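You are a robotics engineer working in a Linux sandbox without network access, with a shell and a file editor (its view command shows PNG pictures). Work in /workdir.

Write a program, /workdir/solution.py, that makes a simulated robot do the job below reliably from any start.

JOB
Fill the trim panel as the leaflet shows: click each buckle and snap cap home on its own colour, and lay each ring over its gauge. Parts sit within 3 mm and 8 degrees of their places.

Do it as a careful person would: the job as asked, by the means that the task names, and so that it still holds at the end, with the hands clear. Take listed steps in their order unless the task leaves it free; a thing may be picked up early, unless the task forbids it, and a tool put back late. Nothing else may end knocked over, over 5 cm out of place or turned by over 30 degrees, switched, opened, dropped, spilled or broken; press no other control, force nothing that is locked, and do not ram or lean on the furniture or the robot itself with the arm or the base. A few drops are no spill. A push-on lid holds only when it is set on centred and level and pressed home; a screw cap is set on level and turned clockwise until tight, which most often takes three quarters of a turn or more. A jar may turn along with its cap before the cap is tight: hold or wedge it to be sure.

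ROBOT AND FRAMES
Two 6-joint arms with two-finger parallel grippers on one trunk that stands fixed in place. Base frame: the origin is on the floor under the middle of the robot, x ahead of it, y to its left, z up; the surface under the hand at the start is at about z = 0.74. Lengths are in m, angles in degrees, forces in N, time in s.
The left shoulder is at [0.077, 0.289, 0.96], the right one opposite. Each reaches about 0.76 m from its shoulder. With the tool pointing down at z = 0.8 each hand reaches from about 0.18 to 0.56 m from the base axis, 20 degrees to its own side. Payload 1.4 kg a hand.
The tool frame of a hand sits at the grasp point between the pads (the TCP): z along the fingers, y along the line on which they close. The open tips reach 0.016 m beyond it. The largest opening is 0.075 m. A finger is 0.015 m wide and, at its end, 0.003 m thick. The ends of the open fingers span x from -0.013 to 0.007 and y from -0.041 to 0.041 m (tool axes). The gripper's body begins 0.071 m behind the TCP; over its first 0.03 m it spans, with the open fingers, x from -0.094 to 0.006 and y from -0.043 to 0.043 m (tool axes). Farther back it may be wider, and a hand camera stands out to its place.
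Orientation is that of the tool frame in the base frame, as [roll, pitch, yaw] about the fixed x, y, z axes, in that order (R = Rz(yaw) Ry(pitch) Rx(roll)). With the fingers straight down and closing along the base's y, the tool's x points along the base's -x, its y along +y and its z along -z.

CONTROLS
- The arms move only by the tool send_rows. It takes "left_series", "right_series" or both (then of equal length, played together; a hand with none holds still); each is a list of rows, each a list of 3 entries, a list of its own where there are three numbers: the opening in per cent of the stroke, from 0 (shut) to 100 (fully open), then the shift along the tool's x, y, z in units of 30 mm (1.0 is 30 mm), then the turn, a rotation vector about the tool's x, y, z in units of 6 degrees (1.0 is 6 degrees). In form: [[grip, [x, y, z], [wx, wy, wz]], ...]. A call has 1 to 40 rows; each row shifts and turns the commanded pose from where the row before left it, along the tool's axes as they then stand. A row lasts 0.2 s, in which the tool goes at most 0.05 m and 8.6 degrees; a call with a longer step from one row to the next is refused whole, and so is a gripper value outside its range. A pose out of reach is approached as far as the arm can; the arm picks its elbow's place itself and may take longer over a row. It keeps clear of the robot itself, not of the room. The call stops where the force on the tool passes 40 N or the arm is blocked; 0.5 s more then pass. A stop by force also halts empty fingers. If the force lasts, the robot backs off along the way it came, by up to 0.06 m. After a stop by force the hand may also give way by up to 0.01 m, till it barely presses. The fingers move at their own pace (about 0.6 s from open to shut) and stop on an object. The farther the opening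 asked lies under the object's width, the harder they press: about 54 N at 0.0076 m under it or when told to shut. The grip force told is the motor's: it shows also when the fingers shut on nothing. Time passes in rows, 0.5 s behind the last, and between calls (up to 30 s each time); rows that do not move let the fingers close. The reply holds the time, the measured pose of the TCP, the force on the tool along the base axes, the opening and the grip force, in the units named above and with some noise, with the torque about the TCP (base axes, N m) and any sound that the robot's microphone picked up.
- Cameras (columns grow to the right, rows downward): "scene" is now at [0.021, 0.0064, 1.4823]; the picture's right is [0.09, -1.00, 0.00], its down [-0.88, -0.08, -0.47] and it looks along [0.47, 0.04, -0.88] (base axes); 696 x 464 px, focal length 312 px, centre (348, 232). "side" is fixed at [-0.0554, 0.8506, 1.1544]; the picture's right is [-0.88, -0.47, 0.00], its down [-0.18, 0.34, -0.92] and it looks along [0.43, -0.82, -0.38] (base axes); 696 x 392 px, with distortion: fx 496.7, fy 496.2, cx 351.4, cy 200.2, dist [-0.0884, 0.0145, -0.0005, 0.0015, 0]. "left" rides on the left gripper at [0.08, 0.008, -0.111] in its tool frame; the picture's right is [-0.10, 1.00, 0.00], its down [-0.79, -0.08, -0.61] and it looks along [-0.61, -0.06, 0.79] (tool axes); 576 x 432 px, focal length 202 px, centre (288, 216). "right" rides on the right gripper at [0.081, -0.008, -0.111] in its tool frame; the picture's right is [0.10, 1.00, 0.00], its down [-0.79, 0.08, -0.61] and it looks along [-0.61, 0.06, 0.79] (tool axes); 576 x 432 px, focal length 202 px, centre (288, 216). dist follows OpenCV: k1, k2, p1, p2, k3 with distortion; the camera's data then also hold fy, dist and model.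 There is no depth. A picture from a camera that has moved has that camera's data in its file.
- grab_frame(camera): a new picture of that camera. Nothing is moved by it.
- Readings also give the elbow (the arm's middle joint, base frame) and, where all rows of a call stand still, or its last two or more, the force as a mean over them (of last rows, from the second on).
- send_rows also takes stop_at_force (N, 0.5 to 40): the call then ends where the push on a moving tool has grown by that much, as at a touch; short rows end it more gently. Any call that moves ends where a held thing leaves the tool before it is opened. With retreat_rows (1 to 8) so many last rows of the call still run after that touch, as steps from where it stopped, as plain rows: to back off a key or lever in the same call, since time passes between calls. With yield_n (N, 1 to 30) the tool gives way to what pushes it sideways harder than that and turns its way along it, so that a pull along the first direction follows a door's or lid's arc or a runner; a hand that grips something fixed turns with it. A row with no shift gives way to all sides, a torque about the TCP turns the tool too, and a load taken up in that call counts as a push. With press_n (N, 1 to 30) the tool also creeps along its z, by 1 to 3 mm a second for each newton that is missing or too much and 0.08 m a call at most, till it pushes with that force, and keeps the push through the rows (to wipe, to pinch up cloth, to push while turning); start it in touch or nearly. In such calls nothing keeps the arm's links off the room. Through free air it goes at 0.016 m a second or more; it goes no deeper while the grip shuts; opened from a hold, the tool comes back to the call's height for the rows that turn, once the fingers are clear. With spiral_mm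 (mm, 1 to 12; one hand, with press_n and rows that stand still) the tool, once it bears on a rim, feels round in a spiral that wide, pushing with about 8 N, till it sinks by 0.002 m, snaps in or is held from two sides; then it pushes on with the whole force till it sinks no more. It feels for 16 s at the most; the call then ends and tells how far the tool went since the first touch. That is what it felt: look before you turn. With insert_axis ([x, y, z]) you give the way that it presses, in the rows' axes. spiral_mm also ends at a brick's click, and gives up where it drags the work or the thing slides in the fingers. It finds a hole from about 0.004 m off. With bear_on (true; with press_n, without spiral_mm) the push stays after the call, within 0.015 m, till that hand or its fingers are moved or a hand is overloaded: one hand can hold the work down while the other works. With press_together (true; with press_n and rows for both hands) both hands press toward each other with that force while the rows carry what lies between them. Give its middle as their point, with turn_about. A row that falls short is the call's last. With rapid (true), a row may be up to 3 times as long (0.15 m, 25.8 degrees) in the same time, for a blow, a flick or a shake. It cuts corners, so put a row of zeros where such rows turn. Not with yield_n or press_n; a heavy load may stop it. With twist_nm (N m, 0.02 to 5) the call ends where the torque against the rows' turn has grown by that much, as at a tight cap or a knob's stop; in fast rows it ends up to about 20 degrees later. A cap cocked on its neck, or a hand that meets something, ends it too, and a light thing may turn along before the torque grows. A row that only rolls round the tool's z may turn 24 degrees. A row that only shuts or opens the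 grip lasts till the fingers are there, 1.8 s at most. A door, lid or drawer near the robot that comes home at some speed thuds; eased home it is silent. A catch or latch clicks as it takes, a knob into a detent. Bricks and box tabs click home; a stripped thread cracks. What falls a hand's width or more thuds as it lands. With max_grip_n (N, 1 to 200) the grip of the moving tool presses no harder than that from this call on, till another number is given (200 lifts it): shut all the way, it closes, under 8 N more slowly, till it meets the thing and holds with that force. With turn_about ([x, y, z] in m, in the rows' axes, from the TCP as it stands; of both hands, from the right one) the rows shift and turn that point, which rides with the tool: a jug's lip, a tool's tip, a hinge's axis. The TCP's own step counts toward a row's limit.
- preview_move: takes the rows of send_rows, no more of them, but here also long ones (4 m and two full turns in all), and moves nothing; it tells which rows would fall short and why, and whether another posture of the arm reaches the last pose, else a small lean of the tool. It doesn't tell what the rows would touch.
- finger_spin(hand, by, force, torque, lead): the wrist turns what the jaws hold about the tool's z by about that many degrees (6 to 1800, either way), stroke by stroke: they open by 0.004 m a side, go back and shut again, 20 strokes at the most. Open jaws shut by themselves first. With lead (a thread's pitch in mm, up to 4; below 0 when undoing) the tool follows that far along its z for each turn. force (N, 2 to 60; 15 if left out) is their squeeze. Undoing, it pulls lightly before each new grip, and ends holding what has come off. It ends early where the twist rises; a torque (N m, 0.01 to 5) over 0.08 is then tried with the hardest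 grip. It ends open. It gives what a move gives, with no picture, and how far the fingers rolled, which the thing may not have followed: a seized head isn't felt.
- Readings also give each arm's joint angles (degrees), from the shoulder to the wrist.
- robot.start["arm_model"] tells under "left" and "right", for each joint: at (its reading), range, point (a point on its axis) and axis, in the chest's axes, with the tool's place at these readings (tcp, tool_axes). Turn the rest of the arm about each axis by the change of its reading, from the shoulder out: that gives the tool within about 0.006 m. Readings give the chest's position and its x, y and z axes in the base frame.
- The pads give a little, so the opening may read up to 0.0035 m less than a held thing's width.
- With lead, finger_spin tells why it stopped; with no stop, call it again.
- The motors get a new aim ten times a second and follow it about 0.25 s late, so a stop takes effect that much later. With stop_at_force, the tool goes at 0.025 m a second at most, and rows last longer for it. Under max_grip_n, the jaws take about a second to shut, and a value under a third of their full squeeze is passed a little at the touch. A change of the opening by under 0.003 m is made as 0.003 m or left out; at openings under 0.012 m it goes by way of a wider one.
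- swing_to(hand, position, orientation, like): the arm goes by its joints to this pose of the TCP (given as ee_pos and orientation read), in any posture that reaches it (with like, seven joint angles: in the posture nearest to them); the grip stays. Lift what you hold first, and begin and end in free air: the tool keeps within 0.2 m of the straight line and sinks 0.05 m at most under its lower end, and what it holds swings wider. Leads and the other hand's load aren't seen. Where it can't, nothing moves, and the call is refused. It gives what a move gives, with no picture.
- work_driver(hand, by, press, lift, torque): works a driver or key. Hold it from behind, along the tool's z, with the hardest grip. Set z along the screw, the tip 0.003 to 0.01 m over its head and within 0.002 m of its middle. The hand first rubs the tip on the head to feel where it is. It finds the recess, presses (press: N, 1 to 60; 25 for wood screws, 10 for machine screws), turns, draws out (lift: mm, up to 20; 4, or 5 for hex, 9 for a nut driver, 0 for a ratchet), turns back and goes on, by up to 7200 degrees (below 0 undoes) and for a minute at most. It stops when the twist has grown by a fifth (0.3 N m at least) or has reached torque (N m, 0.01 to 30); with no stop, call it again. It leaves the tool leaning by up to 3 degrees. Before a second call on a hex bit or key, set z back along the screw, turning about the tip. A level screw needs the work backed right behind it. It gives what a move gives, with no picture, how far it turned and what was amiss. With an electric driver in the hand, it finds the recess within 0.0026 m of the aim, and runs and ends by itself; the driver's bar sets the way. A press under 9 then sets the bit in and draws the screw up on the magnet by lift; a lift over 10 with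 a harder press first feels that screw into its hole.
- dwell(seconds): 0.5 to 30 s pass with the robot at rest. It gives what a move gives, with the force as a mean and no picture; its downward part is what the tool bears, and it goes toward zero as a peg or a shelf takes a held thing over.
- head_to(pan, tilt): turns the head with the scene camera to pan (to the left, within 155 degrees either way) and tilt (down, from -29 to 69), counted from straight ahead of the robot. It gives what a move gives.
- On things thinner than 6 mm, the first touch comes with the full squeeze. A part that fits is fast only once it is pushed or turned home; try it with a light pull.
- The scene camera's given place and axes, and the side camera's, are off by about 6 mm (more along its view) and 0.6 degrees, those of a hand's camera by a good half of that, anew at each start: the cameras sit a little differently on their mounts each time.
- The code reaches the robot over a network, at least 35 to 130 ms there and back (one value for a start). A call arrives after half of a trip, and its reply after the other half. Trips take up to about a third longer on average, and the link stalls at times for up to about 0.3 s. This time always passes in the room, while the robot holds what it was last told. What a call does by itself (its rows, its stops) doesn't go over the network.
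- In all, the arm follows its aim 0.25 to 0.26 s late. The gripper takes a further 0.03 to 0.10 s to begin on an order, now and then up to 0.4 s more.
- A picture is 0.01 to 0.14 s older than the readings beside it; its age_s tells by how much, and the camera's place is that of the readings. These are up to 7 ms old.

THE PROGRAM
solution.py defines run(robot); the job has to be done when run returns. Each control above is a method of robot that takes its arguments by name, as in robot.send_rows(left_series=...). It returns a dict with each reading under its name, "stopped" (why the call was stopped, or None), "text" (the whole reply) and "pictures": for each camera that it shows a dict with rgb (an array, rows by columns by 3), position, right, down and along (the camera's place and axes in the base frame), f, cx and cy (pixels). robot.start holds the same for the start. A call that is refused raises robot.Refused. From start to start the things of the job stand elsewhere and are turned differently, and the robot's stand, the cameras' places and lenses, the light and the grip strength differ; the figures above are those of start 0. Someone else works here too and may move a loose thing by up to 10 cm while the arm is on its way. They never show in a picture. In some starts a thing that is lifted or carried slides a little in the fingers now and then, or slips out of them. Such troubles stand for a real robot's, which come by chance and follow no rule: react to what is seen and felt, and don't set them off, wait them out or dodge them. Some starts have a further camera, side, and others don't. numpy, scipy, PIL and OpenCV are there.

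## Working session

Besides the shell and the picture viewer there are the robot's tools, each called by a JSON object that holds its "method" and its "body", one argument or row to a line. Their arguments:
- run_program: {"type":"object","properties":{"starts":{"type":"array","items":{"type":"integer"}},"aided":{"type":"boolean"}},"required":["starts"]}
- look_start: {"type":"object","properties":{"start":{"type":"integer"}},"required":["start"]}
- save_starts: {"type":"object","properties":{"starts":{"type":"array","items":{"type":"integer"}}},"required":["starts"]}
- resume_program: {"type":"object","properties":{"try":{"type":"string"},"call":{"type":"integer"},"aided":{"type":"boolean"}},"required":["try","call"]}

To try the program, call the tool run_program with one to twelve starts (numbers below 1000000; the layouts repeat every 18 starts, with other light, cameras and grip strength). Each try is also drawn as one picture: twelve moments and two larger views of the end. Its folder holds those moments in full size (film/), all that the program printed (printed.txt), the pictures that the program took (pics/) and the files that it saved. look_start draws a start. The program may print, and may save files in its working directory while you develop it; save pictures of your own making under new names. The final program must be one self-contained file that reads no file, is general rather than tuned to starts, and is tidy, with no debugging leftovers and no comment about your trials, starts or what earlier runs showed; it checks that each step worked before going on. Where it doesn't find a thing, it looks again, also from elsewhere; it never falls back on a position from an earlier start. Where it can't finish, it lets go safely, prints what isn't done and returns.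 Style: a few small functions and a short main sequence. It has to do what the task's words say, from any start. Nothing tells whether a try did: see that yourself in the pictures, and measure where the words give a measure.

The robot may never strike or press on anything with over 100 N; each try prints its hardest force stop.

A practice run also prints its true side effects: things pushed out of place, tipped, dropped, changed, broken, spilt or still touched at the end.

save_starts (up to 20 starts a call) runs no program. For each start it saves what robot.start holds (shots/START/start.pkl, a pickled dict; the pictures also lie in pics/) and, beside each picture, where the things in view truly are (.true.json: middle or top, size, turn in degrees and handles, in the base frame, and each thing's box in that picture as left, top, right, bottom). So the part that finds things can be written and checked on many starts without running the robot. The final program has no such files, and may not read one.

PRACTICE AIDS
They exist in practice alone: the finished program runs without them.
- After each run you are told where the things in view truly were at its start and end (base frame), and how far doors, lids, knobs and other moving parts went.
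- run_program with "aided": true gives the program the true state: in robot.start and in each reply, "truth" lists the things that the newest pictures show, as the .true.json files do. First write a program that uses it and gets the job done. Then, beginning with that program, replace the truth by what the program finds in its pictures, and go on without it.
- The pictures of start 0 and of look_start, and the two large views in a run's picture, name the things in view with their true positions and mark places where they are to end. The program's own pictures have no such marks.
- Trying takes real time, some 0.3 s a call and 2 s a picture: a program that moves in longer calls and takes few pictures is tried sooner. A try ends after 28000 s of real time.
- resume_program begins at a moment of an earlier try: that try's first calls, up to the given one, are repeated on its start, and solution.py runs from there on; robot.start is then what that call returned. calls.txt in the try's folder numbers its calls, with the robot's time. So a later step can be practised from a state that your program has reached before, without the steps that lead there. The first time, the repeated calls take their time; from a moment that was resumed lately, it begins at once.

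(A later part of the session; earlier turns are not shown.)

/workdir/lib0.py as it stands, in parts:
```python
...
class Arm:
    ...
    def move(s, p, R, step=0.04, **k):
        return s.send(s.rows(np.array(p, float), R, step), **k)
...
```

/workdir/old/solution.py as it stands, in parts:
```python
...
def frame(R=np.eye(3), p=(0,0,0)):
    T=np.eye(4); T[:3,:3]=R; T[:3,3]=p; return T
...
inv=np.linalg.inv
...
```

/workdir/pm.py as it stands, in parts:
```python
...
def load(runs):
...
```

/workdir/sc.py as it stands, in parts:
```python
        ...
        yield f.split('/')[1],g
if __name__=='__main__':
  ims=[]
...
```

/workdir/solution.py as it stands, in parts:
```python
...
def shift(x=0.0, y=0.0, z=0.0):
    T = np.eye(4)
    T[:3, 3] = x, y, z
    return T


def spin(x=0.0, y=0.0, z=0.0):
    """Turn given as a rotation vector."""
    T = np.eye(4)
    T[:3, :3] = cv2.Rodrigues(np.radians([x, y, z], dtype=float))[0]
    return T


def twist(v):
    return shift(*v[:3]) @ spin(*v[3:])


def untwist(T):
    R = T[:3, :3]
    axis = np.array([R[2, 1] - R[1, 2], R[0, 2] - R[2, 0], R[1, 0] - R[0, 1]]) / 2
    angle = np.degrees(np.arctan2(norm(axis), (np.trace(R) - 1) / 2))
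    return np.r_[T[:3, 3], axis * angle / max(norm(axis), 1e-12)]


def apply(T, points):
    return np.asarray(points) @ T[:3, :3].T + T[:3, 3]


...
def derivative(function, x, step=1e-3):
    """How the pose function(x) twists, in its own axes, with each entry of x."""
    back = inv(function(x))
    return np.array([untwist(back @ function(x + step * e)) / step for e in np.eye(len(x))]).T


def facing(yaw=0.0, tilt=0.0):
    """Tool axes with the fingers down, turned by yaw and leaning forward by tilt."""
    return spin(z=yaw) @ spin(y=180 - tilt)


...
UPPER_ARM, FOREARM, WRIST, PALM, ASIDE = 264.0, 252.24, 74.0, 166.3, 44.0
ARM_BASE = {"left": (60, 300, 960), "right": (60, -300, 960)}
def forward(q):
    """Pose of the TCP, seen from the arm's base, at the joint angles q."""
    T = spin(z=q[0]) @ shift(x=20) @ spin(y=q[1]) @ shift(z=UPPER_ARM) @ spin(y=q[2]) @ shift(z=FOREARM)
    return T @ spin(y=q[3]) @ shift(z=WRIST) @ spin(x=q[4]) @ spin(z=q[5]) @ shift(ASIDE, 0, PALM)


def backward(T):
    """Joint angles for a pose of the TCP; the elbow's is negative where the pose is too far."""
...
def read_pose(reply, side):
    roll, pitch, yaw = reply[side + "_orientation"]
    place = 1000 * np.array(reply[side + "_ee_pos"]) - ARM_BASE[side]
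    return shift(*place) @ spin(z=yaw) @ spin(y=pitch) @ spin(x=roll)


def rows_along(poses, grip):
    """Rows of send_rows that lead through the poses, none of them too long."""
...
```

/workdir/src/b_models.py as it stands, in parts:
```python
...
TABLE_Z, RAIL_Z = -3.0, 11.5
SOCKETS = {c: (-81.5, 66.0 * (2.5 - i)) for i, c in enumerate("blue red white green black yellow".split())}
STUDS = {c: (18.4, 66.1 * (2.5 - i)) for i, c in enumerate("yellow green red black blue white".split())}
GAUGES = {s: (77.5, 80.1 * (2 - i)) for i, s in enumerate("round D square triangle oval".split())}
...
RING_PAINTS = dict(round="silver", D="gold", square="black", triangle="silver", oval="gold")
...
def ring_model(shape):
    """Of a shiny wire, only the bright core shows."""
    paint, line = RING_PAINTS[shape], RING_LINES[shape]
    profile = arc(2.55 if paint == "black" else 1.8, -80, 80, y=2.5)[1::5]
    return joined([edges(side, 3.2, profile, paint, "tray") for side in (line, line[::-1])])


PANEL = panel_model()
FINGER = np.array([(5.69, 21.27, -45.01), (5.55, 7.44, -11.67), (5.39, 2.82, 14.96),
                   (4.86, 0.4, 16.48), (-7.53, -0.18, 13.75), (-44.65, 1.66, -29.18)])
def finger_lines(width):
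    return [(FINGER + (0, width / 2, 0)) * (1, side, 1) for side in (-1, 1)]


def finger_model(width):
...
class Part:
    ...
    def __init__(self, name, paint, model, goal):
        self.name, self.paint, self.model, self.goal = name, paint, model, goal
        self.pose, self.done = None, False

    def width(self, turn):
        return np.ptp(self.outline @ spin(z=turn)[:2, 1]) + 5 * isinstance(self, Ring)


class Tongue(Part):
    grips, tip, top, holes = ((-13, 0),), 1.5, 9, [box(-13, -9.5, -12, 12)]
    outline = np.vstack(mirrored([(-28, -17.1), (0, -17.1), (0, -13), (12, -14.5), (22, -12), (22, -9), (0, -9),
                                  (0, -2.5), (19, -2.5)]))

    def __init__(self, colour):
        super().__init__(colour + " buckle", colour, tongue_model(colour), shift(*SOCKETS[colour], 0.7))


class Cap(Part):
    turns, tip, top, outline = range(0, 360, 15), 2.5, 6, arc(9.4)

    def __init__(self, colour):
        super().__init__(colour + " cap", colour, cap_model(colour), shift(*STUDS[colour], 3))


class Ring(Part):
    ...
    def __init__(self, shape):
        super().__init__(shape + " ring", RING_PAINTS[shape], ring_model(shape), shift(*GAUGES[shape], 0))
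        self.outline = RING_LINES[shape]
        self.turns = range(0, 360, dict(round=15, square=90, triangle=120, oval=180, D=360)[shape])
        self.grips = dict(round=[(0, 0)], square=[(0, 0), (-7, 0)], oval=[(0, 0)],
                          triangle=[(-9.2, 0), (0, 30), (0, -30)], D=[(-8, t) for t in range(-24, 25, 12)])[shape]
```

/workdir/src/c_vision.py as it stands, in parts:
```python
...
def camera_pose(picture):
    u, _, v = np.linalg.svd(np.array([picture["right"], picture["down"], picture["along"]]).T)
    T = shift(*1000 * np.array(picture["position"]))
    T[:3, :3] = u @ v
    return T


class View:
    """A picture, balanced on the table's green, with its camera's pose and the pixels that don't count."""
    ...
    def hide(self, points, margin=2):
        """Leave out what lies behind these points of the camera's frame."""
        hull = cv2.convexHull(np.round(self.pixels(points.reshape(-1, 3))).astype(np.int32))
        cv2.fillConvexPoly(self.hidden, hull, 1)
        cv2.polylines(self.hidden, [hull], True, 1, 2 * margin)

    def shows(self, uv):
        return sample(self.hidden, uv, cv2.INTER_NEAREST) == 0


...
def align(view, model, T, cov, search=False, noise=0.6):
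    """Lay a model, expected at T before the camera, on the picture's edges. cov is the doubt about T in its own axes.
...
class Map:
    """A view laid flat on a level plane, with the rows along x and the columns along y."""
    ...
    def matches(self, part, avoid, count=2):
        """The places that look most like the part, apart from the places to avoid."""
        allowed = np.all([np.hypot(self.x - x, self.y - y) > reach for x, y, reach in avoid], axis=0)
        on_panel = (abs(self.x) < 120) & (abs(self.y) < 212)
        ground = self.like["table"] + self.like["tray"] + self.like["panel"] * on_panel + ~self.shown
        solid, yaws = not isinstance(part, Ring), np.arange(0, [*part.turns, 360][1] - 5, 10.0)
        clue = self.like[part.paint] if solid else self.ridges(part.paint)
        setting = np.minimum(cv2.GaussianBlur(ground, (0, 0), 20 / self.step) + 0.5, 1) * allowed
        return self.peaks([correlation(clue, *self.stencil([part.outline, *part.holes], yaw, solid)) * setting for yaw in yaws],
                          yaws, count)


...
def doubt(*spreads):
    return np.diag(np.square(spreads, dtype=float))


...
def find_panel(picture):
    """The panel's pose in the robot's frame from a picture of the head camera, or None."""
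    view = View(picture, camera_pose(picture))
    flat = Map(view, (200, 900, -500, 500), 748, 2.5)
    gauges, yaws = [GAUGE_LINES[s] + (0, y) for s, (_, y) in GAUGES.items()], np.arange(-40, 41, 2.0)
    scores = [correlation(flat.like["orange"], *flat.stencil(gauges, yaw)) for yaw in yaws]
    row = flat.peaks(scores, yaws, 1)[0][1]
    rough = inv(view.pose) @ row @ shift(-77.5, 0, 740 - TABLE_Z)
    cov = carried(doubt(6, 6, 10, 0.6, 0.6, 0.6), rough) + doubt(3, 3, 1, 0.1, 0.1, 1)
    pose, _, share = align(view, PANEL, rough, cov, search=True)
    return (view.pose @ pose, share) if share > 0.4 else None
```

```bash
cd /workdir; cat > src/d_hand.py <<'E'
# ---------------------------------------------------------------- moving

STIFFNESS = np.array([80, 80, 80, 12, 10, 10]) * 1000 * np.pi / 180
PARKED = np.array([62.0, 0, 105, 75, 0, 0])
TIP = (5, 0, 16.3)
CARRY_Z = 45


def weight_moments(q):
    """Roughly what the arm's weight asks of the shoulder, the elbow and the wrist, in N m."""
    upper, fore, _ = np.sin(np.radians(np.cumsum(q[1:4])))
    hand = apply(forward(q * (0, 1, 1, 1, 1, 1)), (-30, 0, -110))[0] - 20 - UPPER_ARM * upper - FOREARM * fore
    return np.cumsum([0.0088 * hand, 4.95 * fore, 8.0 * upper])[::-1]


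def lead(q, way):
    """How far the command must run ahead of the joints to move them this way against their friction."""
    band = np.array([0.4, 0.1 + 0.15 * abs(weight_moments(q)[0]), 0.85, 0.55, 0.55, 0.5])
    return (0, -0.05, -0.3, 0, 0, 0) + band * np.sign(way) * (abs(way) > 0.05)


class Hand:
    """One arm. It learns from its camera how its true pose differs from the readings, and works in the panel's frame.
    The state holds the base's place (3), joint offsets (6), sag (3), the camera's mount (6) and passing errors (6)."""

    def __init__(self, robot, side):
        self.robot, self.side, self.outward = robot, side, 1 if side == "left" else -1
        self.opening, self.held, self.play, self.clicks = 75, None, np.zeros(6), 0
        self.read(robot.start)
        self.aim, self.base = self.q.copy(), shift(*ARM_BASE[side])
        self.given_mount = inv(self.base @ read_pose(robot.start, side)) @ camera_pose(robot.start["pictures"][side])
        self.state = np.r_[np.zeros(9), 0.04, 0.17, 0.55, np.zeros(12)]
        self.cov = doubt(10, 10, 2, 1.5, 1, 1.2, 2.5, 2.5, 2.5, .05, .1, .4, 2.5, 2.5, 4, .35, .35, .35, *[0.1] * 6)

    def read(self, reply):
        self.reply, self.width = reply, 1000 * reply[self.side + "_width"]
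        self.clicks += "click" in reply.get("text", "")
        a, mirror = reply[self.side + "_joint angles"], -self.outward
        q = np.array([mirror * a[0], a[1], a[3] - 13.76, a[4] + 13.76, mirror * (a[5] - 90), mirror * a[6]])
        J = derivative(forward, q)[:3]
        self.q = q + J.T @ solve(J @ J.T + 4 * np.eye(3), (inv(forward(q)) @ read_pose(reply, self.side))[:3, 3])

    def errors(self, q, state):
        return state[3:9] + state[18:] + self.play + np.r_[0, state[9:12] * weight_moments(q), 0, 0]

    def pose(self, q=None, state=None):
        """Where the TCP truly is at the readings q."""
        q, state = self.q if q is None else q, self.state if state is None else state
        return shift(*state[:3]) @ self.base @ forward(q + self.errors(q, state))

    def mount(self, state=None):
        return self.given_mount @ twist((self.state if state is None else state)[12:18])

    def joints(self, T):
        """The readings at which the TCP truly is at T."""
        true = backward(inv(shift(*self.state[:3]) @ self.base) @ T)
        return true - self.errors(true - self.errors(true, self.state), self.state)

    def height(self, q=None):
        return apply(self.pose(q), TIP)[2]

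    def raised(self, q, z):
        """These readings with the shoulder turned till the fingertips are at the height z."""
        step = np.eye(6)[1]
        for _ in range(3):
            q = q + step * (z - self.height(q)) / (self.height(q + step) - self.height(q))
        return q

    def send(self, aims, rest=1, **options):
        """Command these joint angles in turn."""
        poses = [forward(q) for q in [self.aim, *aims, *[aims[-1]] * rest]]
        rows, before = rows_along(poses, self.opening / 0.75), self.q
        for i in range(0, len(rows), 40):
            self.read(self.robot.send_rows(**{self.side + "_series": rows[i:i + 40]}, **options))
            if self.reply["stopped"]:
                break
        self.aim = self.q.copy() if self.reply["stopped"] else np.array(aims[-1])
        self.play = np.clip(self.play - (self.q - before) * (abs(self.q - before) > 0.08), -0.1, 0.1)
        keep = np.r_[np.ones(18), np.full(6, np.exp(-norm(self.q - before) / 30))]
        self.state, self.cov = self.state * keep, self.cov * np.outer(keep, keep) + np.diag(1 - keep ** 2) * 0.1 ** 2
        return not self.reply["stopped"]

    def follow(self, path, rest=1):
        return self.send([q + lead(q, q - before) for before, q in zip([self.q, *path], path)], rest)

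    def go(self, q, pace=6.0):
        return self.follow(steps(self.q, q, pace))

    def lift(self, z):
        return self.height() > z - 5 or self.go(self.raised(self.q, z), 2)

    def travel(self, q, z):
        """Up, across to the readings q at a safe height, and down till the fingertips are at the height z."""
        clear = max(CARRY_Z, z + 12)
        if self.lift(CARRY_Z):
            line = steps(self.q, self.raised(q, clear), 5)
            heights = np.linspace(self.height(), clear, len(line) + 1)[1:]
            return self.follow(list(map(self.raised, line, heights))) and self.go(self.raised(q, z), 2)

    def park(self):
        parked = PARKED * (self.outward, 1, 1, 1, 1, 1)
        if norm(self.q - parked) > 5:
            self.lift(CARRY_Z + 25)
            self.go(parked, 8)

    def grip(self, opening):
        self.opening = opening
        return self.send([self.aim], 2)

    def landing(self, frame, goal):
        """The readings that bring this frame of the tool onto the goal by the shoulder and the wrist alone."""
        q, joints, ways = self.q.copy(), [1, 3, 4, 5], [0, 1, 2, 5]
        for _ in range(3):
            J = derivative(lambda x: self.pose(x) @ frame, q)
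            q[joints] += solve(J[np.ix_(ways, joints)], untwist(inv(self.pose(q) @ frame) @ goal)[ways])
        return q

    def steer(self, frame, goal, tolerance):
        """Turn the wrist, which moves most finely, so that the shoulder alone can lower the frame onto the goal.
        Tells whether it was there already."""
        way = (self.landing(frame, goal) - self.q) * (0, 0, 0, 1, 1, 1)
        way *= abs(way) * (0, 0, 0, 4.4, 3.1, 0.6) > tolerance
        if way.any():
            self.go(self.q + way - self.play * (way * self.play > 0) * 2)
        return not way.any()

    def lower(self, z):
        """Down by the shoulder till the fingertips are at the height z or rest on something."""
        for _ in range(6):
            before = self.height()
            if before < z + 0.6:
                break
            step = self.raised(self.q, z + 0.3 * max(0, before - z - 3)) - self.q
            aim = self.q + step + lead(self.q, step)
            aim[1] = max(aim[1], self.aim[1] + 0.15)
            if not self.send([aim]) or aim[1] - self.q[1] > lead(self.q, step)[1] + 0.6:
                break

    def push(self, T, force):
        """Aim at the pose T, and beyond it by as much as the soft joints give under this force."""
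        q = self.joints(T)
        J = derivative(lambda x: self.pose(x) @ shift(*TIP), q)[:3]
        give = np.degrees(J.T @ T[:3, :3].T @ force) / STIFFNESS
        return q + give + lead(q, np.where(abs(give) > 0.3, give, 0))

    def look(self):
        picture = self.robot.grab_frame(camera=self.side)["pictures"][self.side]
        q = backward(inv(shift(*ARM_BASE[self.side])) @ camera_pose(picture) @ inv(self.given_mount))
        view = View(picture, self.pose(q) @ self.mount())
        view.q = q
        return view

    def cover(self, view):
        """Leave the gripper out of a view."""
        for line in finger_lines(self.width):
            view.hide(apply(inv(self.mount()), line), 3)
        view.hidden[280:, 130:460] = 1
        return view

    def learn(self, view, model, placed, slack, search=True):
        """Lay the model, expected at placed(state) before the camera but for the doubt slack, on the picture's edges,
        and correct the state by it. Gives the model's pose before the camera and the share of edges that agree."""
        J = derivative(placed, self.state)
        pose, told, share = align(view, model, placed(self.state), J @ self.cov @ J.T + slack, search)
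        if share > 0.55:
            state = self.state
            for _ in range(3):
                J = derivative(placed, state)
                cov = J @ self.cov @ J.T + slack
                state = self.state + self.cov @ J.T @ solve(cov + 1e-6 * np.eye(6), untwist(
                    inv(placed(state)) @ pose) + J @ (state - self.state))
            gain = self.cov @ J.T @ solve(np.eye(6) + told @ cov, told)
            self.state, self.cov = state, self.cov - gain @ J @ self.cov
            view.pose = self.pose(view.q) @ self.mount()
        return pose, share

    def sight(self, view, model, T, slack):
        """Find a model that is expected at T in the panel's frame. Gives its pose and the share of edges that agree."""
        pose, share = self.learn(view, model, lambda state: inv(self.pose(view.q, state) @ self.mount(state)) @ T, slack)
        return view.pose @ pose, share


def steps(start, end, pace):
    count = int(max(abs((end - start) * (1.5, 1.5, 1, 0.7, 0.7, 0.7))) / pace) + 1
    return list(np.linspace(start, end, count + 1)[1:])


E
cat > src/e_cell.py <<'E'
# ---------------------------------------------------------------- the work place

EXACT = doubt(0.1, 0.1, 0.1, 0.02, 0.02, 0.02)
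TOO_HARD = 100


class Cell:
    """The robot, the panel and the parts."""

    def __init__(self, robot):
        self.robot, self.hands = robot, [Hand(robot, "left"), Hand(robot, "right")]
        self.parts = [*map(Tongue, SOCKETS), *map(Cap, STUDS), *map(Ring, GAUGES)]
        self.panel = self.scene = None

    def park(self, but=None):
        for hand in self.hands:
            if hand is not but:
                hand.park()

    def survey(self, pan=0, tilt=58):
        """Look at the table with the head camera, the arms out of the way."""
        self.park()
        self.robot.head_to(pan=pan, tilt=tilt)
        picture = self.robot.grab_frame(camera="scene")["pictures"]["scene"]
        panel = find_panel(picture)
        if panel is not None:
            self.panel, self.scene = panel, View(picture, inv(panel) @ camera_pose(picture))
        return panel is not None

    def calibrate(self, hand):
        """Look at the fingers and the panel from several sides, to learn where the hand truly is."""
        hand.base = inv(shift(*self.panel[:2, 3], 740 - TABLE_Z) @ spin(z=heading(self.panel))) @ hand.base
        for x, y, z, turn, tilt in ((-60, 60, 130, 0, 15), (-100, 0, 75, 20, 8), (20, 130, 70, -20, 38), (-120, 140, 60, 10, 0)):
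            place = shift(x, y * hand.outward, z)
            poses = [place @ facing(bearing(hand, place) + turn * hand.outward, t) for t in range(tilt, 46, 3)]
            hand.go(hand.joints(min(poses, key=lambda T: strain(hand, T))))
            view = hand.look()
            hand.learn(view, finger_model(hand.width), lambda state: inv(hand.mount(state)), EXACT)
            hand.sight(hand.cover(view), PANEL, np.eye(4), EXACT)
        hand.park()

    def look(self, hand, part):
        """A view from the hand, placed by the panel where that shows. The parts in place are left out of it."""
        view = hand.cover(hand.look())
        for other in self.parts:
            if other.done and other is not part:
                view.hide(apply(inv(view.pose) @ other.goal, other.hull), 1)
        hidden = view.hidden.copy()
        if hand.held is not None or part.pose is not None:
            pose = hand.pose() @ hand.held if hand.held is not None else part.pose
            view.hide(apply(inv(view.pose) @ pose, part.hull), 4)
        hand.sight(view, PANEL, np.eye(4), EXACT)
        view.hidden = hidden
        return view

    def candidates(self, view, part, region, step):
        """Poses at which the part may be in this view, the likeliest first."""
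        avoid = [(*other.goal[:2, 3], 12) for other in self.parts if other.done] + part.mirages
        found = [(score, shift(z=z) @ T) for z in part.levels
                 for score, T in Map(view, region, z + part.top, step).matches(part, avoid)]
        return sorted((f for f in found if f[0] > 0.15), key=lambda f: -f[0])


def heading(T):
    return np.degrees(np.arctan2(T[1, 0], T[0, 0]))


def bearing(hand, T):
    x, y = T[:2, 3] - hand.base[:2, 3]
    return np.degrees(np.arctan2(y, x))


def strain(hand, T):
    """How hard it is for the arm to hold the tool at T and to keep clear of the leaflet behind the panel."""
    q = backward(inv(hand.base) @ T)
    beyond = max(20 - q[2], q[3] - 92, abs(q[4]) - 65, abs(q[5]) - 100)
    leaflet = np.clip(apply(T, (-94, 0, -71))[0] - 125, 0, 70)
    return (max(0, 55 - q[2]) / 12) ** 2 + (q[4] / 30) ** 2 + (q[5] / 70) ** 2 + (leaflet / 15) ** 2 + (
        beyond > 0) * (TOO_HARD + 3 * beyond)


def ways_to_hold(hand, part, T):
    """For each of the part's grasps, the least strain of holding it at T, and T turned so as to give that."""
    alike = [T @ spin(z=turn) for turn in part.turns]
    alike = sorted(alike, key=lambda P: -np.cos(np.radians(heading(P) - bearing(hand, P))))[:2]
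    return [min(((strain(hand, P @ grasp) + (tilt / 30) ** 2, P) for P in alike), key=lambda way: way[0])
            for grasp, tilt in part.grasps]


def easiest_move(hands, part, start, end):
    """The least strain of bringing the part from start to end, with the hand, the grasp and the two poses for it."""
    return min(((a + b, hand, grasp, A, B) for hand in hands for (grasp, _), (a, A), (b, B) in zip(
        part.grasps, ways_to_hold(hand, part, start), ways_to_hold(hand, part, end))), key=lambda move: move[0])


E
python - <<'E'
s=open('/workdir/src/b_models.py').read()
s=s.replace('''        self.pose, self.done = None, False
''','''        self.pose, self.done, self.mirages = None, False, []
        self.hull = np.vstack([np.insert(self.outline * 1.1, 2, z, axis=1) for z in (0, 2 * self.top)])
        self.grasps = [(self.grasp(x, turn, tilt), tilt) for x, turn in self.grips for tilt in range(8, 45, 4)]

    def grasp(self, x, turn, tilt):
        T = facing(turn, tilt) @ shift(z=-10.5)
        return shift(x, 0, self.tip - apply(T, TIP)[2]) @ T
''')
s=s.replace('''    def width(self, turn):
        return np.ptp(self.outline @ spin(z=turn)[:2, 1]) + 5 * isinstance(self, Ring)
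''','''    def width(self, grasp):
        return np.ptp(self.outline @ grasp[:2, 1]) + 5 * isinstance(self, Ring)
''')
s=s.replace('''        super().__init__(shape + " ring", RING_PAINTS[shape], ring_model(shape), shift(*GAUGES[shape], 0))
''','')
s+='''        super().__init__(shape + " ring", RING_PAINTS[shape], ring_model(shape), shift(*GAUGES[shape], 0))


'''
s=s.replace('grips, tip, top, holes = ((-13, 0),), 1.5, 9,','grips, tip, top, holes = ((-13, 0),), 1.5, 7,').replace("range(0, 360, 15), 2.5, 6,","range(0, 360, 15), 2.5, 5.5,")
s=s.replace("FINGER = np","TIP = (5, 0, 16.3)\nFINGER = np")
open('/workdir/src/b_models.py','w').write(s)
s=open('/workdir/src/d_hand.py').read().replace("TIP = (5, 0, 16.3)\n","")
open('/workdir/src/d_hand.py','w').write(s)
s=open('/workdir/src/c_vision.py').read().replace("return (view.pose @ pose, share) if share > 0.4 else None","return view.pose @ pose if share > 0.4 else None")
s=s.replace("allowed = np.all([np.hypot(self.x - x, self.y - y) > reach for x, y, reach in avoid], axis=0)","allowed = self.shown & np.all([np.hypot(self.x - x, self.y - y) > reach for x, y, reach in avoid], axis=0)")
s=s.replace("+ 0.5, 1) * allowed","+ 0.5, 1 - 0.3 * on_panel) * allowed")
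open('/workdir/src/c_vision.py','w').write(s)
E
cat > src/f_skills.py <<'E'
# ---------------------------------------------------------------- skills

TABLE = (-280, 260, -640, 640)


def loosely(part, mm, degrees):
    """The doubt about a part that lies on a known level."""
    return doubt(mm, mm, 0.5, 0.3, 0.3, degrees if len(part.turns) < 5 else 0.01)


def recognise(cell, hand, part):
    """Look for the part round its last place with the hand's camera. Gives its pose, or None."""
    view, (x, y) = cell.look(hand, part), part.pose[:2, 3]
    best = (0.95, None, None)
    for score, T in cell.candidates(view, part, (x - 150, x + 150, y - 150, y + 150), 1.5)[:3]:
        pose, _, share = align(view, part.model, inv(view.pose) @ T, loosely(part, 4, 6) + doubt(0, 0, 2, 0, 0, 0), True)
        if share > 0.6 and score + share > best[0]:
            best = (score + share, view.pose @ pose, T[2, 3])
    if best[1] is not None:
        return hand.sight(view, part.model, level(best[1], best[2]), loosely(part, 3, 3))[0]


def level(T, z):
    return shift(*T[:2, 3], z) @ spin(z=heading(T))


def pick(cell, hand, part, grasp):
    """Take the part, which has just been seen. Tells whether it is in the hand."""
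    z, width = min(part.levels, key=lambda z: abs(z - part.pose[2, 3])), part.width(grasp)
    hand.opening = width + 15
    if not hand.travel(hand.joints(part.pose @ grasp), z + 2 * part.top + 5):
        return False
    for _ in range(3):
        pose, share = hand.sight(cell.look(hand, part), part.model, level(part.pose, z), loosely(part, 3, 3))
        if share < 0.6:
            return False
        part.pose = pose
        if hand.steer(inv(grasp), part.pose, 1.2):
            break
    hand.lower(part.pose[2, 3] + part.tip)
    hand.grip(0)
    astray = untwist(grasp @ inv(hand.pose()) @ part.pose)
    hand.held = inv(grasp) @ twist(astray * (1, 0, 1, 0, 1, 0))
    return abs(hand.width - width + 1.5) < 3.5


def hover(cell, hand, part, goal, z, tolerance):
    """Carry the part to z above the goal and line it up. Tells whether it is still in the hand."""
    if not hand.travel(hand.joints(goal @ inv(hand.held)), goal[2, 3] + part.tip + z):
        return False
    for _ in range(5):
        view = cell.look(hand, part)
        pose, _, share = align(view, part.model, inv(hand.mount()) @ hand.held, doubt(2.5, 0.7, 0.7, 0.5, 2, 2), True)
        hand.held = hand.mount() @ pose
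        note('held', share, untwist(inv(goal) @ hand.pose(hand.raised(hand.q, hand.height(hand.landing(hand.held, goal)))) @ hand.held))
        if hand.steer(hand.held, goal, tolerance):
            break
    return True


def let_go(hand, part):
    hand.opening = hand.width + 14
    hand.send([hand.q + lead(hand.q, np.zeros(6))], 2)
    part.pose, hand.held = hand.pose() @ hand.held, None


E
cat > xl.py <<'E'
import pickle,time
np.set_printoptions(precision=2,suppress=True,linewidth=200)
LOG=[]; MOVES=[]; TRUTH={}
def note(*a): print('   ',*[('%.2f'%x if isinstance(x,float) else x) for x in a])
_look=Hand.look; _send=Hand.send; _learn=Hand.learn
TC='blue red white green black yellow'.split(); CC='yellow green red black blue'.split()
def look(self,tag=None):
    pic={}
    grab=self.robot.grab_frame
    class R:
        def grab_frame(s,**k): r=grab(**k); pic.update(r['pictures'][k['camera']]); pic['truth']=r.get('truth'); return r
    robot=self.robot; self.robot=R(); v=_look(self); self.robot=robot
    LOG.append(dict(pic=pic,side=self.side,q=v.q,pose=v.pose,mount=self.mount(),width=self.width,tag=tag,state=self.state,cov=self.cov,base=self.base,given=self.given_mount,aim=self.aim,qr=self.q,held=self.held,play=self.play,fits=[]))
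    v.log=LOG[-1]; return v
def send(self,aims,*a,**k):
    q0=self.q; r=_send(self,aims,*a,**k); MOVES.append(dict(side=self.side,aim=np.array(aims[-1]),q0=q0,q=self.q,n=len(aims),reply={k:v for k,v in self.reply.items() if k not in('pictures','truth')},pose=self.pose(),nlog=len(LOG)))
    if not r: note('STOPPED',self.reply['stopped'])
    return r
def learn(self,view,model,*a,**k):
    b=self.pose(); pose,share=_learn(self,view,model,*a,**k); view.log['fits'].append((model is PANEL,pose,share,untwist(inv(b)@self.pose()))); view.log['pose']=view.pose; return pose,share
Hand.look=look; Hand.send=send; Hand.learn=learn
def force(h): return np.array(h.reply.get(h.side+'_mean force',h.reply[h.side+'_wrist_force']))
def extra(h): return {k:v for k,v in h.reply.items() if not k.startswith(('left','right','chest','head','time_s','text','pictures','truth')) and v}
E
cat > x6.py <<'E'
def fetch(cell,part,goal=None):
    part.pose=cell.candidates(cell.scene,part,TABLE,2)[0][1]
    c,hand,grasp,A,B=easiest_move(cell.hands,part,part.pose,part.goal); print(part.name,hand.side,'cost %.1f'%c,'tilt %.0f'%np.degrees(np.arccos(-grasp[2,2])))
    cell.park(hand); hand.opening=60
    hand.travel(hand.joints(A@grasp),55); part.pose=recognise(cell,hand,part)
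    c,hand,grasp,part.pose,B=easiest_move([hand],part,part.pose,part.goal)
    ok=pick(cell,hand,part,grasp); note('picked',ok,hand.width,untwist(grasp@hand.held))
    return hand,B
def run(robot):
    cell=Cell(robot); cell.survey()
    try:
        for h in cell.hands: cell.calibrate(h)
        for part in cell.parts[1:2]:
            hand,B=fetch(cell,part); start=B@shift(x=-29)
            hover(cell,hand,part,start,9,0.8); hand.lower(hand.height(hand.landing(hand.held,start@shift(z=-1.5))))
            note('down',untwist(inv(B)@hand.pose()@hand.held),force(hand)); cell.look(hand,part)
            for x,f in [(-22,1),(-14,1),(-8,1),(-4,2),(0,3),(0,6),(0,9),(0,12),(0,15),(0,18)]:
                ok=hand.send([hand.push(B@shift(x=x)@inv(hand.held),(f,0,-2))],2)
                note(x,f,untwist(inv(B)@hand.pose()@hand.held),force(hand),hand.width,extra(hand),hand.clicks)
                if not ok or hand.clicks: break
            cell.look(hand,part); hand.send([hand.push(B@inv(hand.held),(0,0,0))],2); let_go(hand,part); hand.lift(35); cell.look(hand,part)
        for part in cell.parts[7:9]:
            hand,B=fetch(cell,part); start=B@shift(z=4); hand.clicks=0
            hover(cell,hand,part,start,7,0.5); hand.lower(hand.height(hand.landing(hand.held,B)))
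            note('down',untwist(inv(B)@hand.pose()@hand.held),force(hand)); cell.look(hand,part)
            for f in [3,6,10,14,18,22,26]:
                ok=hand.send([hand.push(B@inv(hand.held),(0,0,-f))],2)
                note(f,untwist(inv(B)@hand.pose()@hand.held),force(hand),hand.width,extra(hand),hand.clicks)
                if not ok or hand.clicks: break
            cell.look(hand,part); hand.send([hand.push(B@inv(hand.held),(0,0,0))],2); let_go(hand,part); hand.lift(35); cell.look(hand,part)
        for part in cell.parts[14:17]:
            hand,B=fetch(cell,part); start=B@shift(z=4)
            hover(cell,hand,part,start,8,0.5); hand.lower(0)
            note('down',untwist(inv(B)@hand.pose()@hand.held),force(hand)); cell.look(hand,part)
            let_go(hand,part); hand.lift(35); cell.look(hand,part)
        cell.park()
    finally: pickle.dump((cell.panel,LOG,MOVES),open('log.pkl','wb'))
E
cat src/*.py xl.py x6.py > solution.py; python -c "import solution"
```

```text
(no output)
```

{"method": "run_program", "body": {
  "starts": [0],
  "aided": true
}}

```text
start 0: the program crashed; ended at 161 s after 113 calls; force stops 0; side effects: none; picture: runs/015_start0/film.png
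truly, at the start (base frame, m): round ring middle [0.421, -0.311, 0.757], turned -83.0 degrees; d-shaped ring middle [0.328, -0.234, 0.757], turned -83.0 degrees; square ring middle [0.492, -0.214, 0.757], turned -83.0 degrees; triangle ring middle [0.343, -0.321, 0.757], turned -83.0 degrees; oval ring middle [0.41, -0.224, 0.757], turned -83.0 degrees; buckle tongue middle [0.41, 0.45, 0.746], turned -113.0 degrees; buckle tongue middle [0.313, 0.313, 0.746], turned -83.0 degrees; buckle tongue middle [0.557, 0.334, 0.746], turned -100.0 degrees; buckle tongue middle [0.479, 0.321, 0.746], turned -66.0 degrees; buckle tongue middle [0.317, 0.404, 0.746], turned -71.0 degrees; buckle tongue middle [0.39, 0.312, 0.746], turned -82.0 degrees; snap cap middle [0.276, 0.076, 0.745], turned -66.0 degrees; snap cap middle [0.281, -0.132, 0.745], turned 90.0 degrees; snap cap middle [0.425, -0.396, 0.745], turned 27.0 degrees; snap cap middle [0.283, 0.128, 0.745], turned 146.0 degrees; snap cap middle [0.314, 0.016, 0.745], turned 164.0 degrees
truly, at the end (base frame, m): round ring middle [0.421, -0.311, 0.757], turned -83.0 degrees; d-shaped ring middle [0.328, -0.234, 0.757], turned -83.0 degrees; square ring middle [0.492, -0.214, 0.757], turned -83.0 degrees; triangle ring middle [0.343, -0.321, 0.757], turned -83.0 degrees; oval ring middle [0.41, -0.224, 0.757], turned -83.0 degrees; buckle tongue middle [0.41, 0.45, 0.746], turned -113.0 degrees; buckle tongue middle [0.36, 0.147, 0.762], turned -91.0 degrees; buckle tongue middle [0.557, 0.334, 0.746], turned -100.0 degrees; buckle tongue middle [0.479, 0.321, 0.746], turned -66.0 degrees; buckle tongue middle [0.317, 0.404, 0.746], turned -71.0 degrees; buckle tongue middle [0.39, 0.312, 0.746], turned -82.0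 degrees; snap cap middle [0.276, 0.076, 0.745], turned -66.0 degrees; snap cap middle [0.28, -0.133, 0.745], turned 78.0 degrees; snap cap middle [0.484, -0.402, 0.745], turned 29.0 degrees; snap cap middle [0.283, 0.128, 0.745], turned 146.0 degrees; snap cap middle [0.314, 0.016, 0.745], turned 164.0 degrees
    4.05] 34.80 {} 0
    0 9 [-3.79 -1.5  11.81 -0.6   0.61 -0.28] [-13.86   0.54   3.2 ] 34.80 {} 0
    0 12 [-2.53 -1.33 12.14 -0.56  0.4  -0.33] [-16.82   1.32   2.  ] 34.80 {} 0
    0 15 [-1.53 -1.43 12.13 -0.63  0.25 -0.47] [-19.27   0.44   1.96] 34.80 {} 0
    STOPPED stopped in row 3 (left hand): the arm was blocked; the commanded pose is now the measured one
    0 18 [-3.16 -0.67 12.38 -0.49  0.61 -0.88] [-21.29   0.17   1.41] 34.80 {'stopped': 'stopped in row 3 (left hand): the arm was blocked; the commanded pose is now the measured one', 'stops so far': 1, 'stopped in row 3 (left hand)': 'the arm was blocked; the commanded pose is now the measured one'} 0
green cap left cost 0.4 tilt 12
    picked False 0.00 [-3.33  0.   -1.31  0.    0.15  0.  ]
    held 0.42 [ 6.81  4.05  0.05  0.24 -0.37  0.73]
    held 0.42 [ 7.58  0.97  0.13 -0.7   0.26  0.51]
    held 0.42 [ 5.19  0.88  0.1  -0.78  0.86  0.45]
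    held 0.33 [ 5.46  0.69  0.11 -0.76  0.88  0.46]
    held 0.33 [-0.3   1.13 -0.   -0.78  1.73  0.43]
    down [-1.98  1.19 -0.01 -0.73  2.26  0.42] [-9.2  3.4  2.2]
    3 [-2.94  1.56 -0.88 -0.64  1.86  0.43] [ 4.24 -1.43  9.47] 0.00 {'stops so far': 1} 0
    6 [-3.27  0.91 -1.1  -0.68  1.51  0.34] [ 3.01 -1.21 11.45] 0.00 {'stops so far': 1} 0
    10 [-3.61  1.24 -1.48 -0.67  1.56  0.38] [ 3.17 -0.98 14.34] 0.00 {'stops so far': 1} 0
    14 [-4.11  0.86 -2.21 -0.6   1.62  0.31] [ 3.28 -1.03 17.8 ] 0.00 {'stops so far': 1} 0
    18 [-4.69  1.11 -2.51 -0.58  1.72  0.33] [ 1.63 -0.19 20.75] 0.00 {'stops so far': 1} 0
    22 [-6.47  1.58 -3.55 -0.54  1.97  0.37] [ 0.35 -0.1  24.06] 0.00 {'stops so far': 1} 0
    26 [-7.4   1.85 -4.91 -0.51  2.17  0.39] [-0.34  0.11 27.95] 0.00 {'stops so far': 1} 0
red cap right cost 1.6 tilt 24
Traceback (most recent call last):
  File "solution.py", line 870, in run
    hand,B=fetch(cell,part); start=B@shift(z=4); hand.clicks=0
           ~~~~~^^^^^^^^^^^
  File "solution.py", line 854, in fetch
    ok=pick(cell,hand,part,grasp); note('picked',ok,hand.width,untwist(grasp@hand.held))
                                                                       ~~~~~^~~~~~~~~~
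ValueError: matmul: Input operand 1 does not have enough dimensions (has 0, gufunc core with signature (n?,k),(k,m?)->(n?,m?) requires 1)
```

```bash
cd /workdir; head -22 runs/015_start0/printed.txt | cut -c1-200; wc -l solution.py src/*; cat > vl.py <<'E'
from solution import *
import sys
def tile(l,s=2,w=80,h=70,cy=215):
    im=l['pic']['rgb'][cy-h:cy+h,288-w:288+w,::-1]; return cv2.resize(im,None,fx=s,fy=s,interpolation=cv2.INTER_CUBIC)
if __name__=='__main__':
    P,L,M=pickle.load(open('runs/%s/log.pkl'%sys.argv[1],'rb'))
    idx=eval(sys.argv[2]); ims=[]
    for i in idx:
        if i>=len(L): break
        l=L[i]; t=tile(l); cv2.putText(t,str(i),(4,18),0,.6,(255,255,0),2); ims.append(t)
        if len(sys.argv)>3: print(i,l['side'][0],[('P' if p else 'o',round(s,2),d[:3].round(1)) for p,_,s,d in l['fits']])
    n=min(5,len(ims)); ims+=[ims[0]*0]*(-len(ims)%n); cv2.imwrite('v/a.png',np.vstack([np.hstack(ims[i:i+n]) for i in range(0,len(ims),n)]))
E
python vl.py 015_start0 "range(8,28)" 1 | sed 's/np.float64//g; s/array//g'
```

```text
red buckle left cost 0.3 tilt 8
    picked True 34.80 [-1.11  0.   -0.31  0.    0.06  0.  ]
    held 0.82 [ 1.7   1.36  0.12  0.1  -0.63 -0.7 ]
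    held 0.83 [ 1.4   1.41  0.1   0.06 -0.57 -0.8 ]
    held 0.83 [ 1.35  1.56  0.1  -0.09 -0.55 -0.89]
    held 0.82 [ 1.25  1.35  0.09 -0.27 -0.54 -0.99]
    held 0.85 [ 1.16  1.21  0.08 -0.39 -0.53 -1.17]
    down [-21.8   -2.35  10.46  -1.36  -2.22  -1.19] [-5.8  1.9  8.9]
    -22 1 [-20.21  -3.14   9.84  -0.89  -1.38  -1.18] [-7.95  2.54  9.09] 34.80 {} 0
    -14 1 [-19.64  -2.21   9.69  -0.2   -0.01  -0.98] [-9.65  1.65 10.17] 34.80 {} 0
    -8 1 [-19.33  -2.25  10.01  -0.05   0.97  -0.82] [-10.28   1.61  10.14] 34.80 {} 0
    -4 2 [-18.37  -2.3   10.45  -0.24   2.29  -1.  ] [-12.58   1.73   9.07] 34.80 {} 0
    0 3 [-12.    -1.32  10.71  -0.62   2.18  -0.43] [-11.31   0.59   8.2 ] 34.80 {} 0
    0 6 [-4.42 -1.42 11.77 -0.63  0.76 -0.27] [-10.48   1.     4.05] 34.80 {} 0
    0 9 [-3.79 -1.5  11.81 -0.6   0.61 -0.28] [-13.86   0.54   3.2 ] 34.80 {} 0
    0 12 [-2.53 -1.33 12.14 -0.56  0.4  -0.33] [-16.82   1.32   2.  ] 34.80 {} 0
    0 15 [-1.53 -1.43 12.13 -0.63  0.25 -0.47] [-19.27   0.44   1.96] 34.80 {} 0
    STOPPED stopped in row 3 (left hand): the arm was blocked; the commanded pose is now the measured one
    0 18 [-3.16 -0.67 12.38 -0.49  0.61 -0.88] [-21.29   0.17   1.41] 34.80 {'stopped': 'stopped in row 3 (left hand): the arm was blocked; the commanded pose is now the measured one', 'stops so far':
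green cap left cost 0.4 tilt 12
    picked False 0.00 [-3.33  0.   -1.31  0.    0.15  0.  ]
    held 0.42 [ 6.81  4.05  0.05  0.24 -0.37  0.73]
  884 solution.py
   94 src/a_kin.py
  184 src/b_models.py
  199 src/c_vision.py
  186 src/d_hand.py
   95 src/e_cell.py
   66 src/f_skills.py
 1708 total
8 l [('P', (0.96), ([ 0.3, -0.6,  0.1])), ('o', (1.0), ([-0. , -0.2,  0.5]))]
9 l [('P', (0.93), ([ 1.7, -0.2,  0.3])), ('o', (0.99), ([-0.1, -0.1,  0.3]))]
10 l [('P', (0.84), ([0.1, 0.9, 0.7]))]
11 l [('P', (0.83), ([ 0.4, -0. ,  0.2]))]
12 l [('P', (0.84), ([0.2, 0. , 0.1]))]
13 l [('P', (0.83), ([0.1, 0. , 0.1]))]
14 l [('P', (0.85), ([-0., -0.,  0.]))]
15 l [('P', (0.85), ([-1.3, -0.9, -0.7]))]
16 l [('P', (0.88), ([ 2.3, -0.9,  0.4]))]
17 l [('P', (0.93), ([-1.7, -0.2, -0.6]))]
18 l [('P', (0.91), ([1.7, 1. , 1.6])), ('o', (1.0), ([0., 0., 0.]))]
19 l [('P', (0.9), ([1.3, 0.5, 1.3])), ('o', (1.0), ([-0., -0., -0.]))]
20 l [('P', (0.95), ([0.6, 0.1, 0.5])), ('o', (1.0), ([-0., -0., -0.]))]
21 l [('P', (0.92), ([ 0.1, -0. ,  0.2])), ('o', (1.0), ([-0., -0., -0.]))]
22 l [('P', (0.95), ([-1.5,  0.7, -1.7]))]
23 l [('P', (0.93), ([ 0.4,  0. , -0. ]))]
24 l [('P', (0.93), ([ 0.1, -0.6, -0. ]))]
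25 l [('P', (0.94), ([-0. , -0.1,  0. ]))]
26 l [('P', (0.94), ([ 0.2, -0.2, -0.1]))]
27 l [('P', (0.93), ([-0.2, -0.1, -0.5]))]
```

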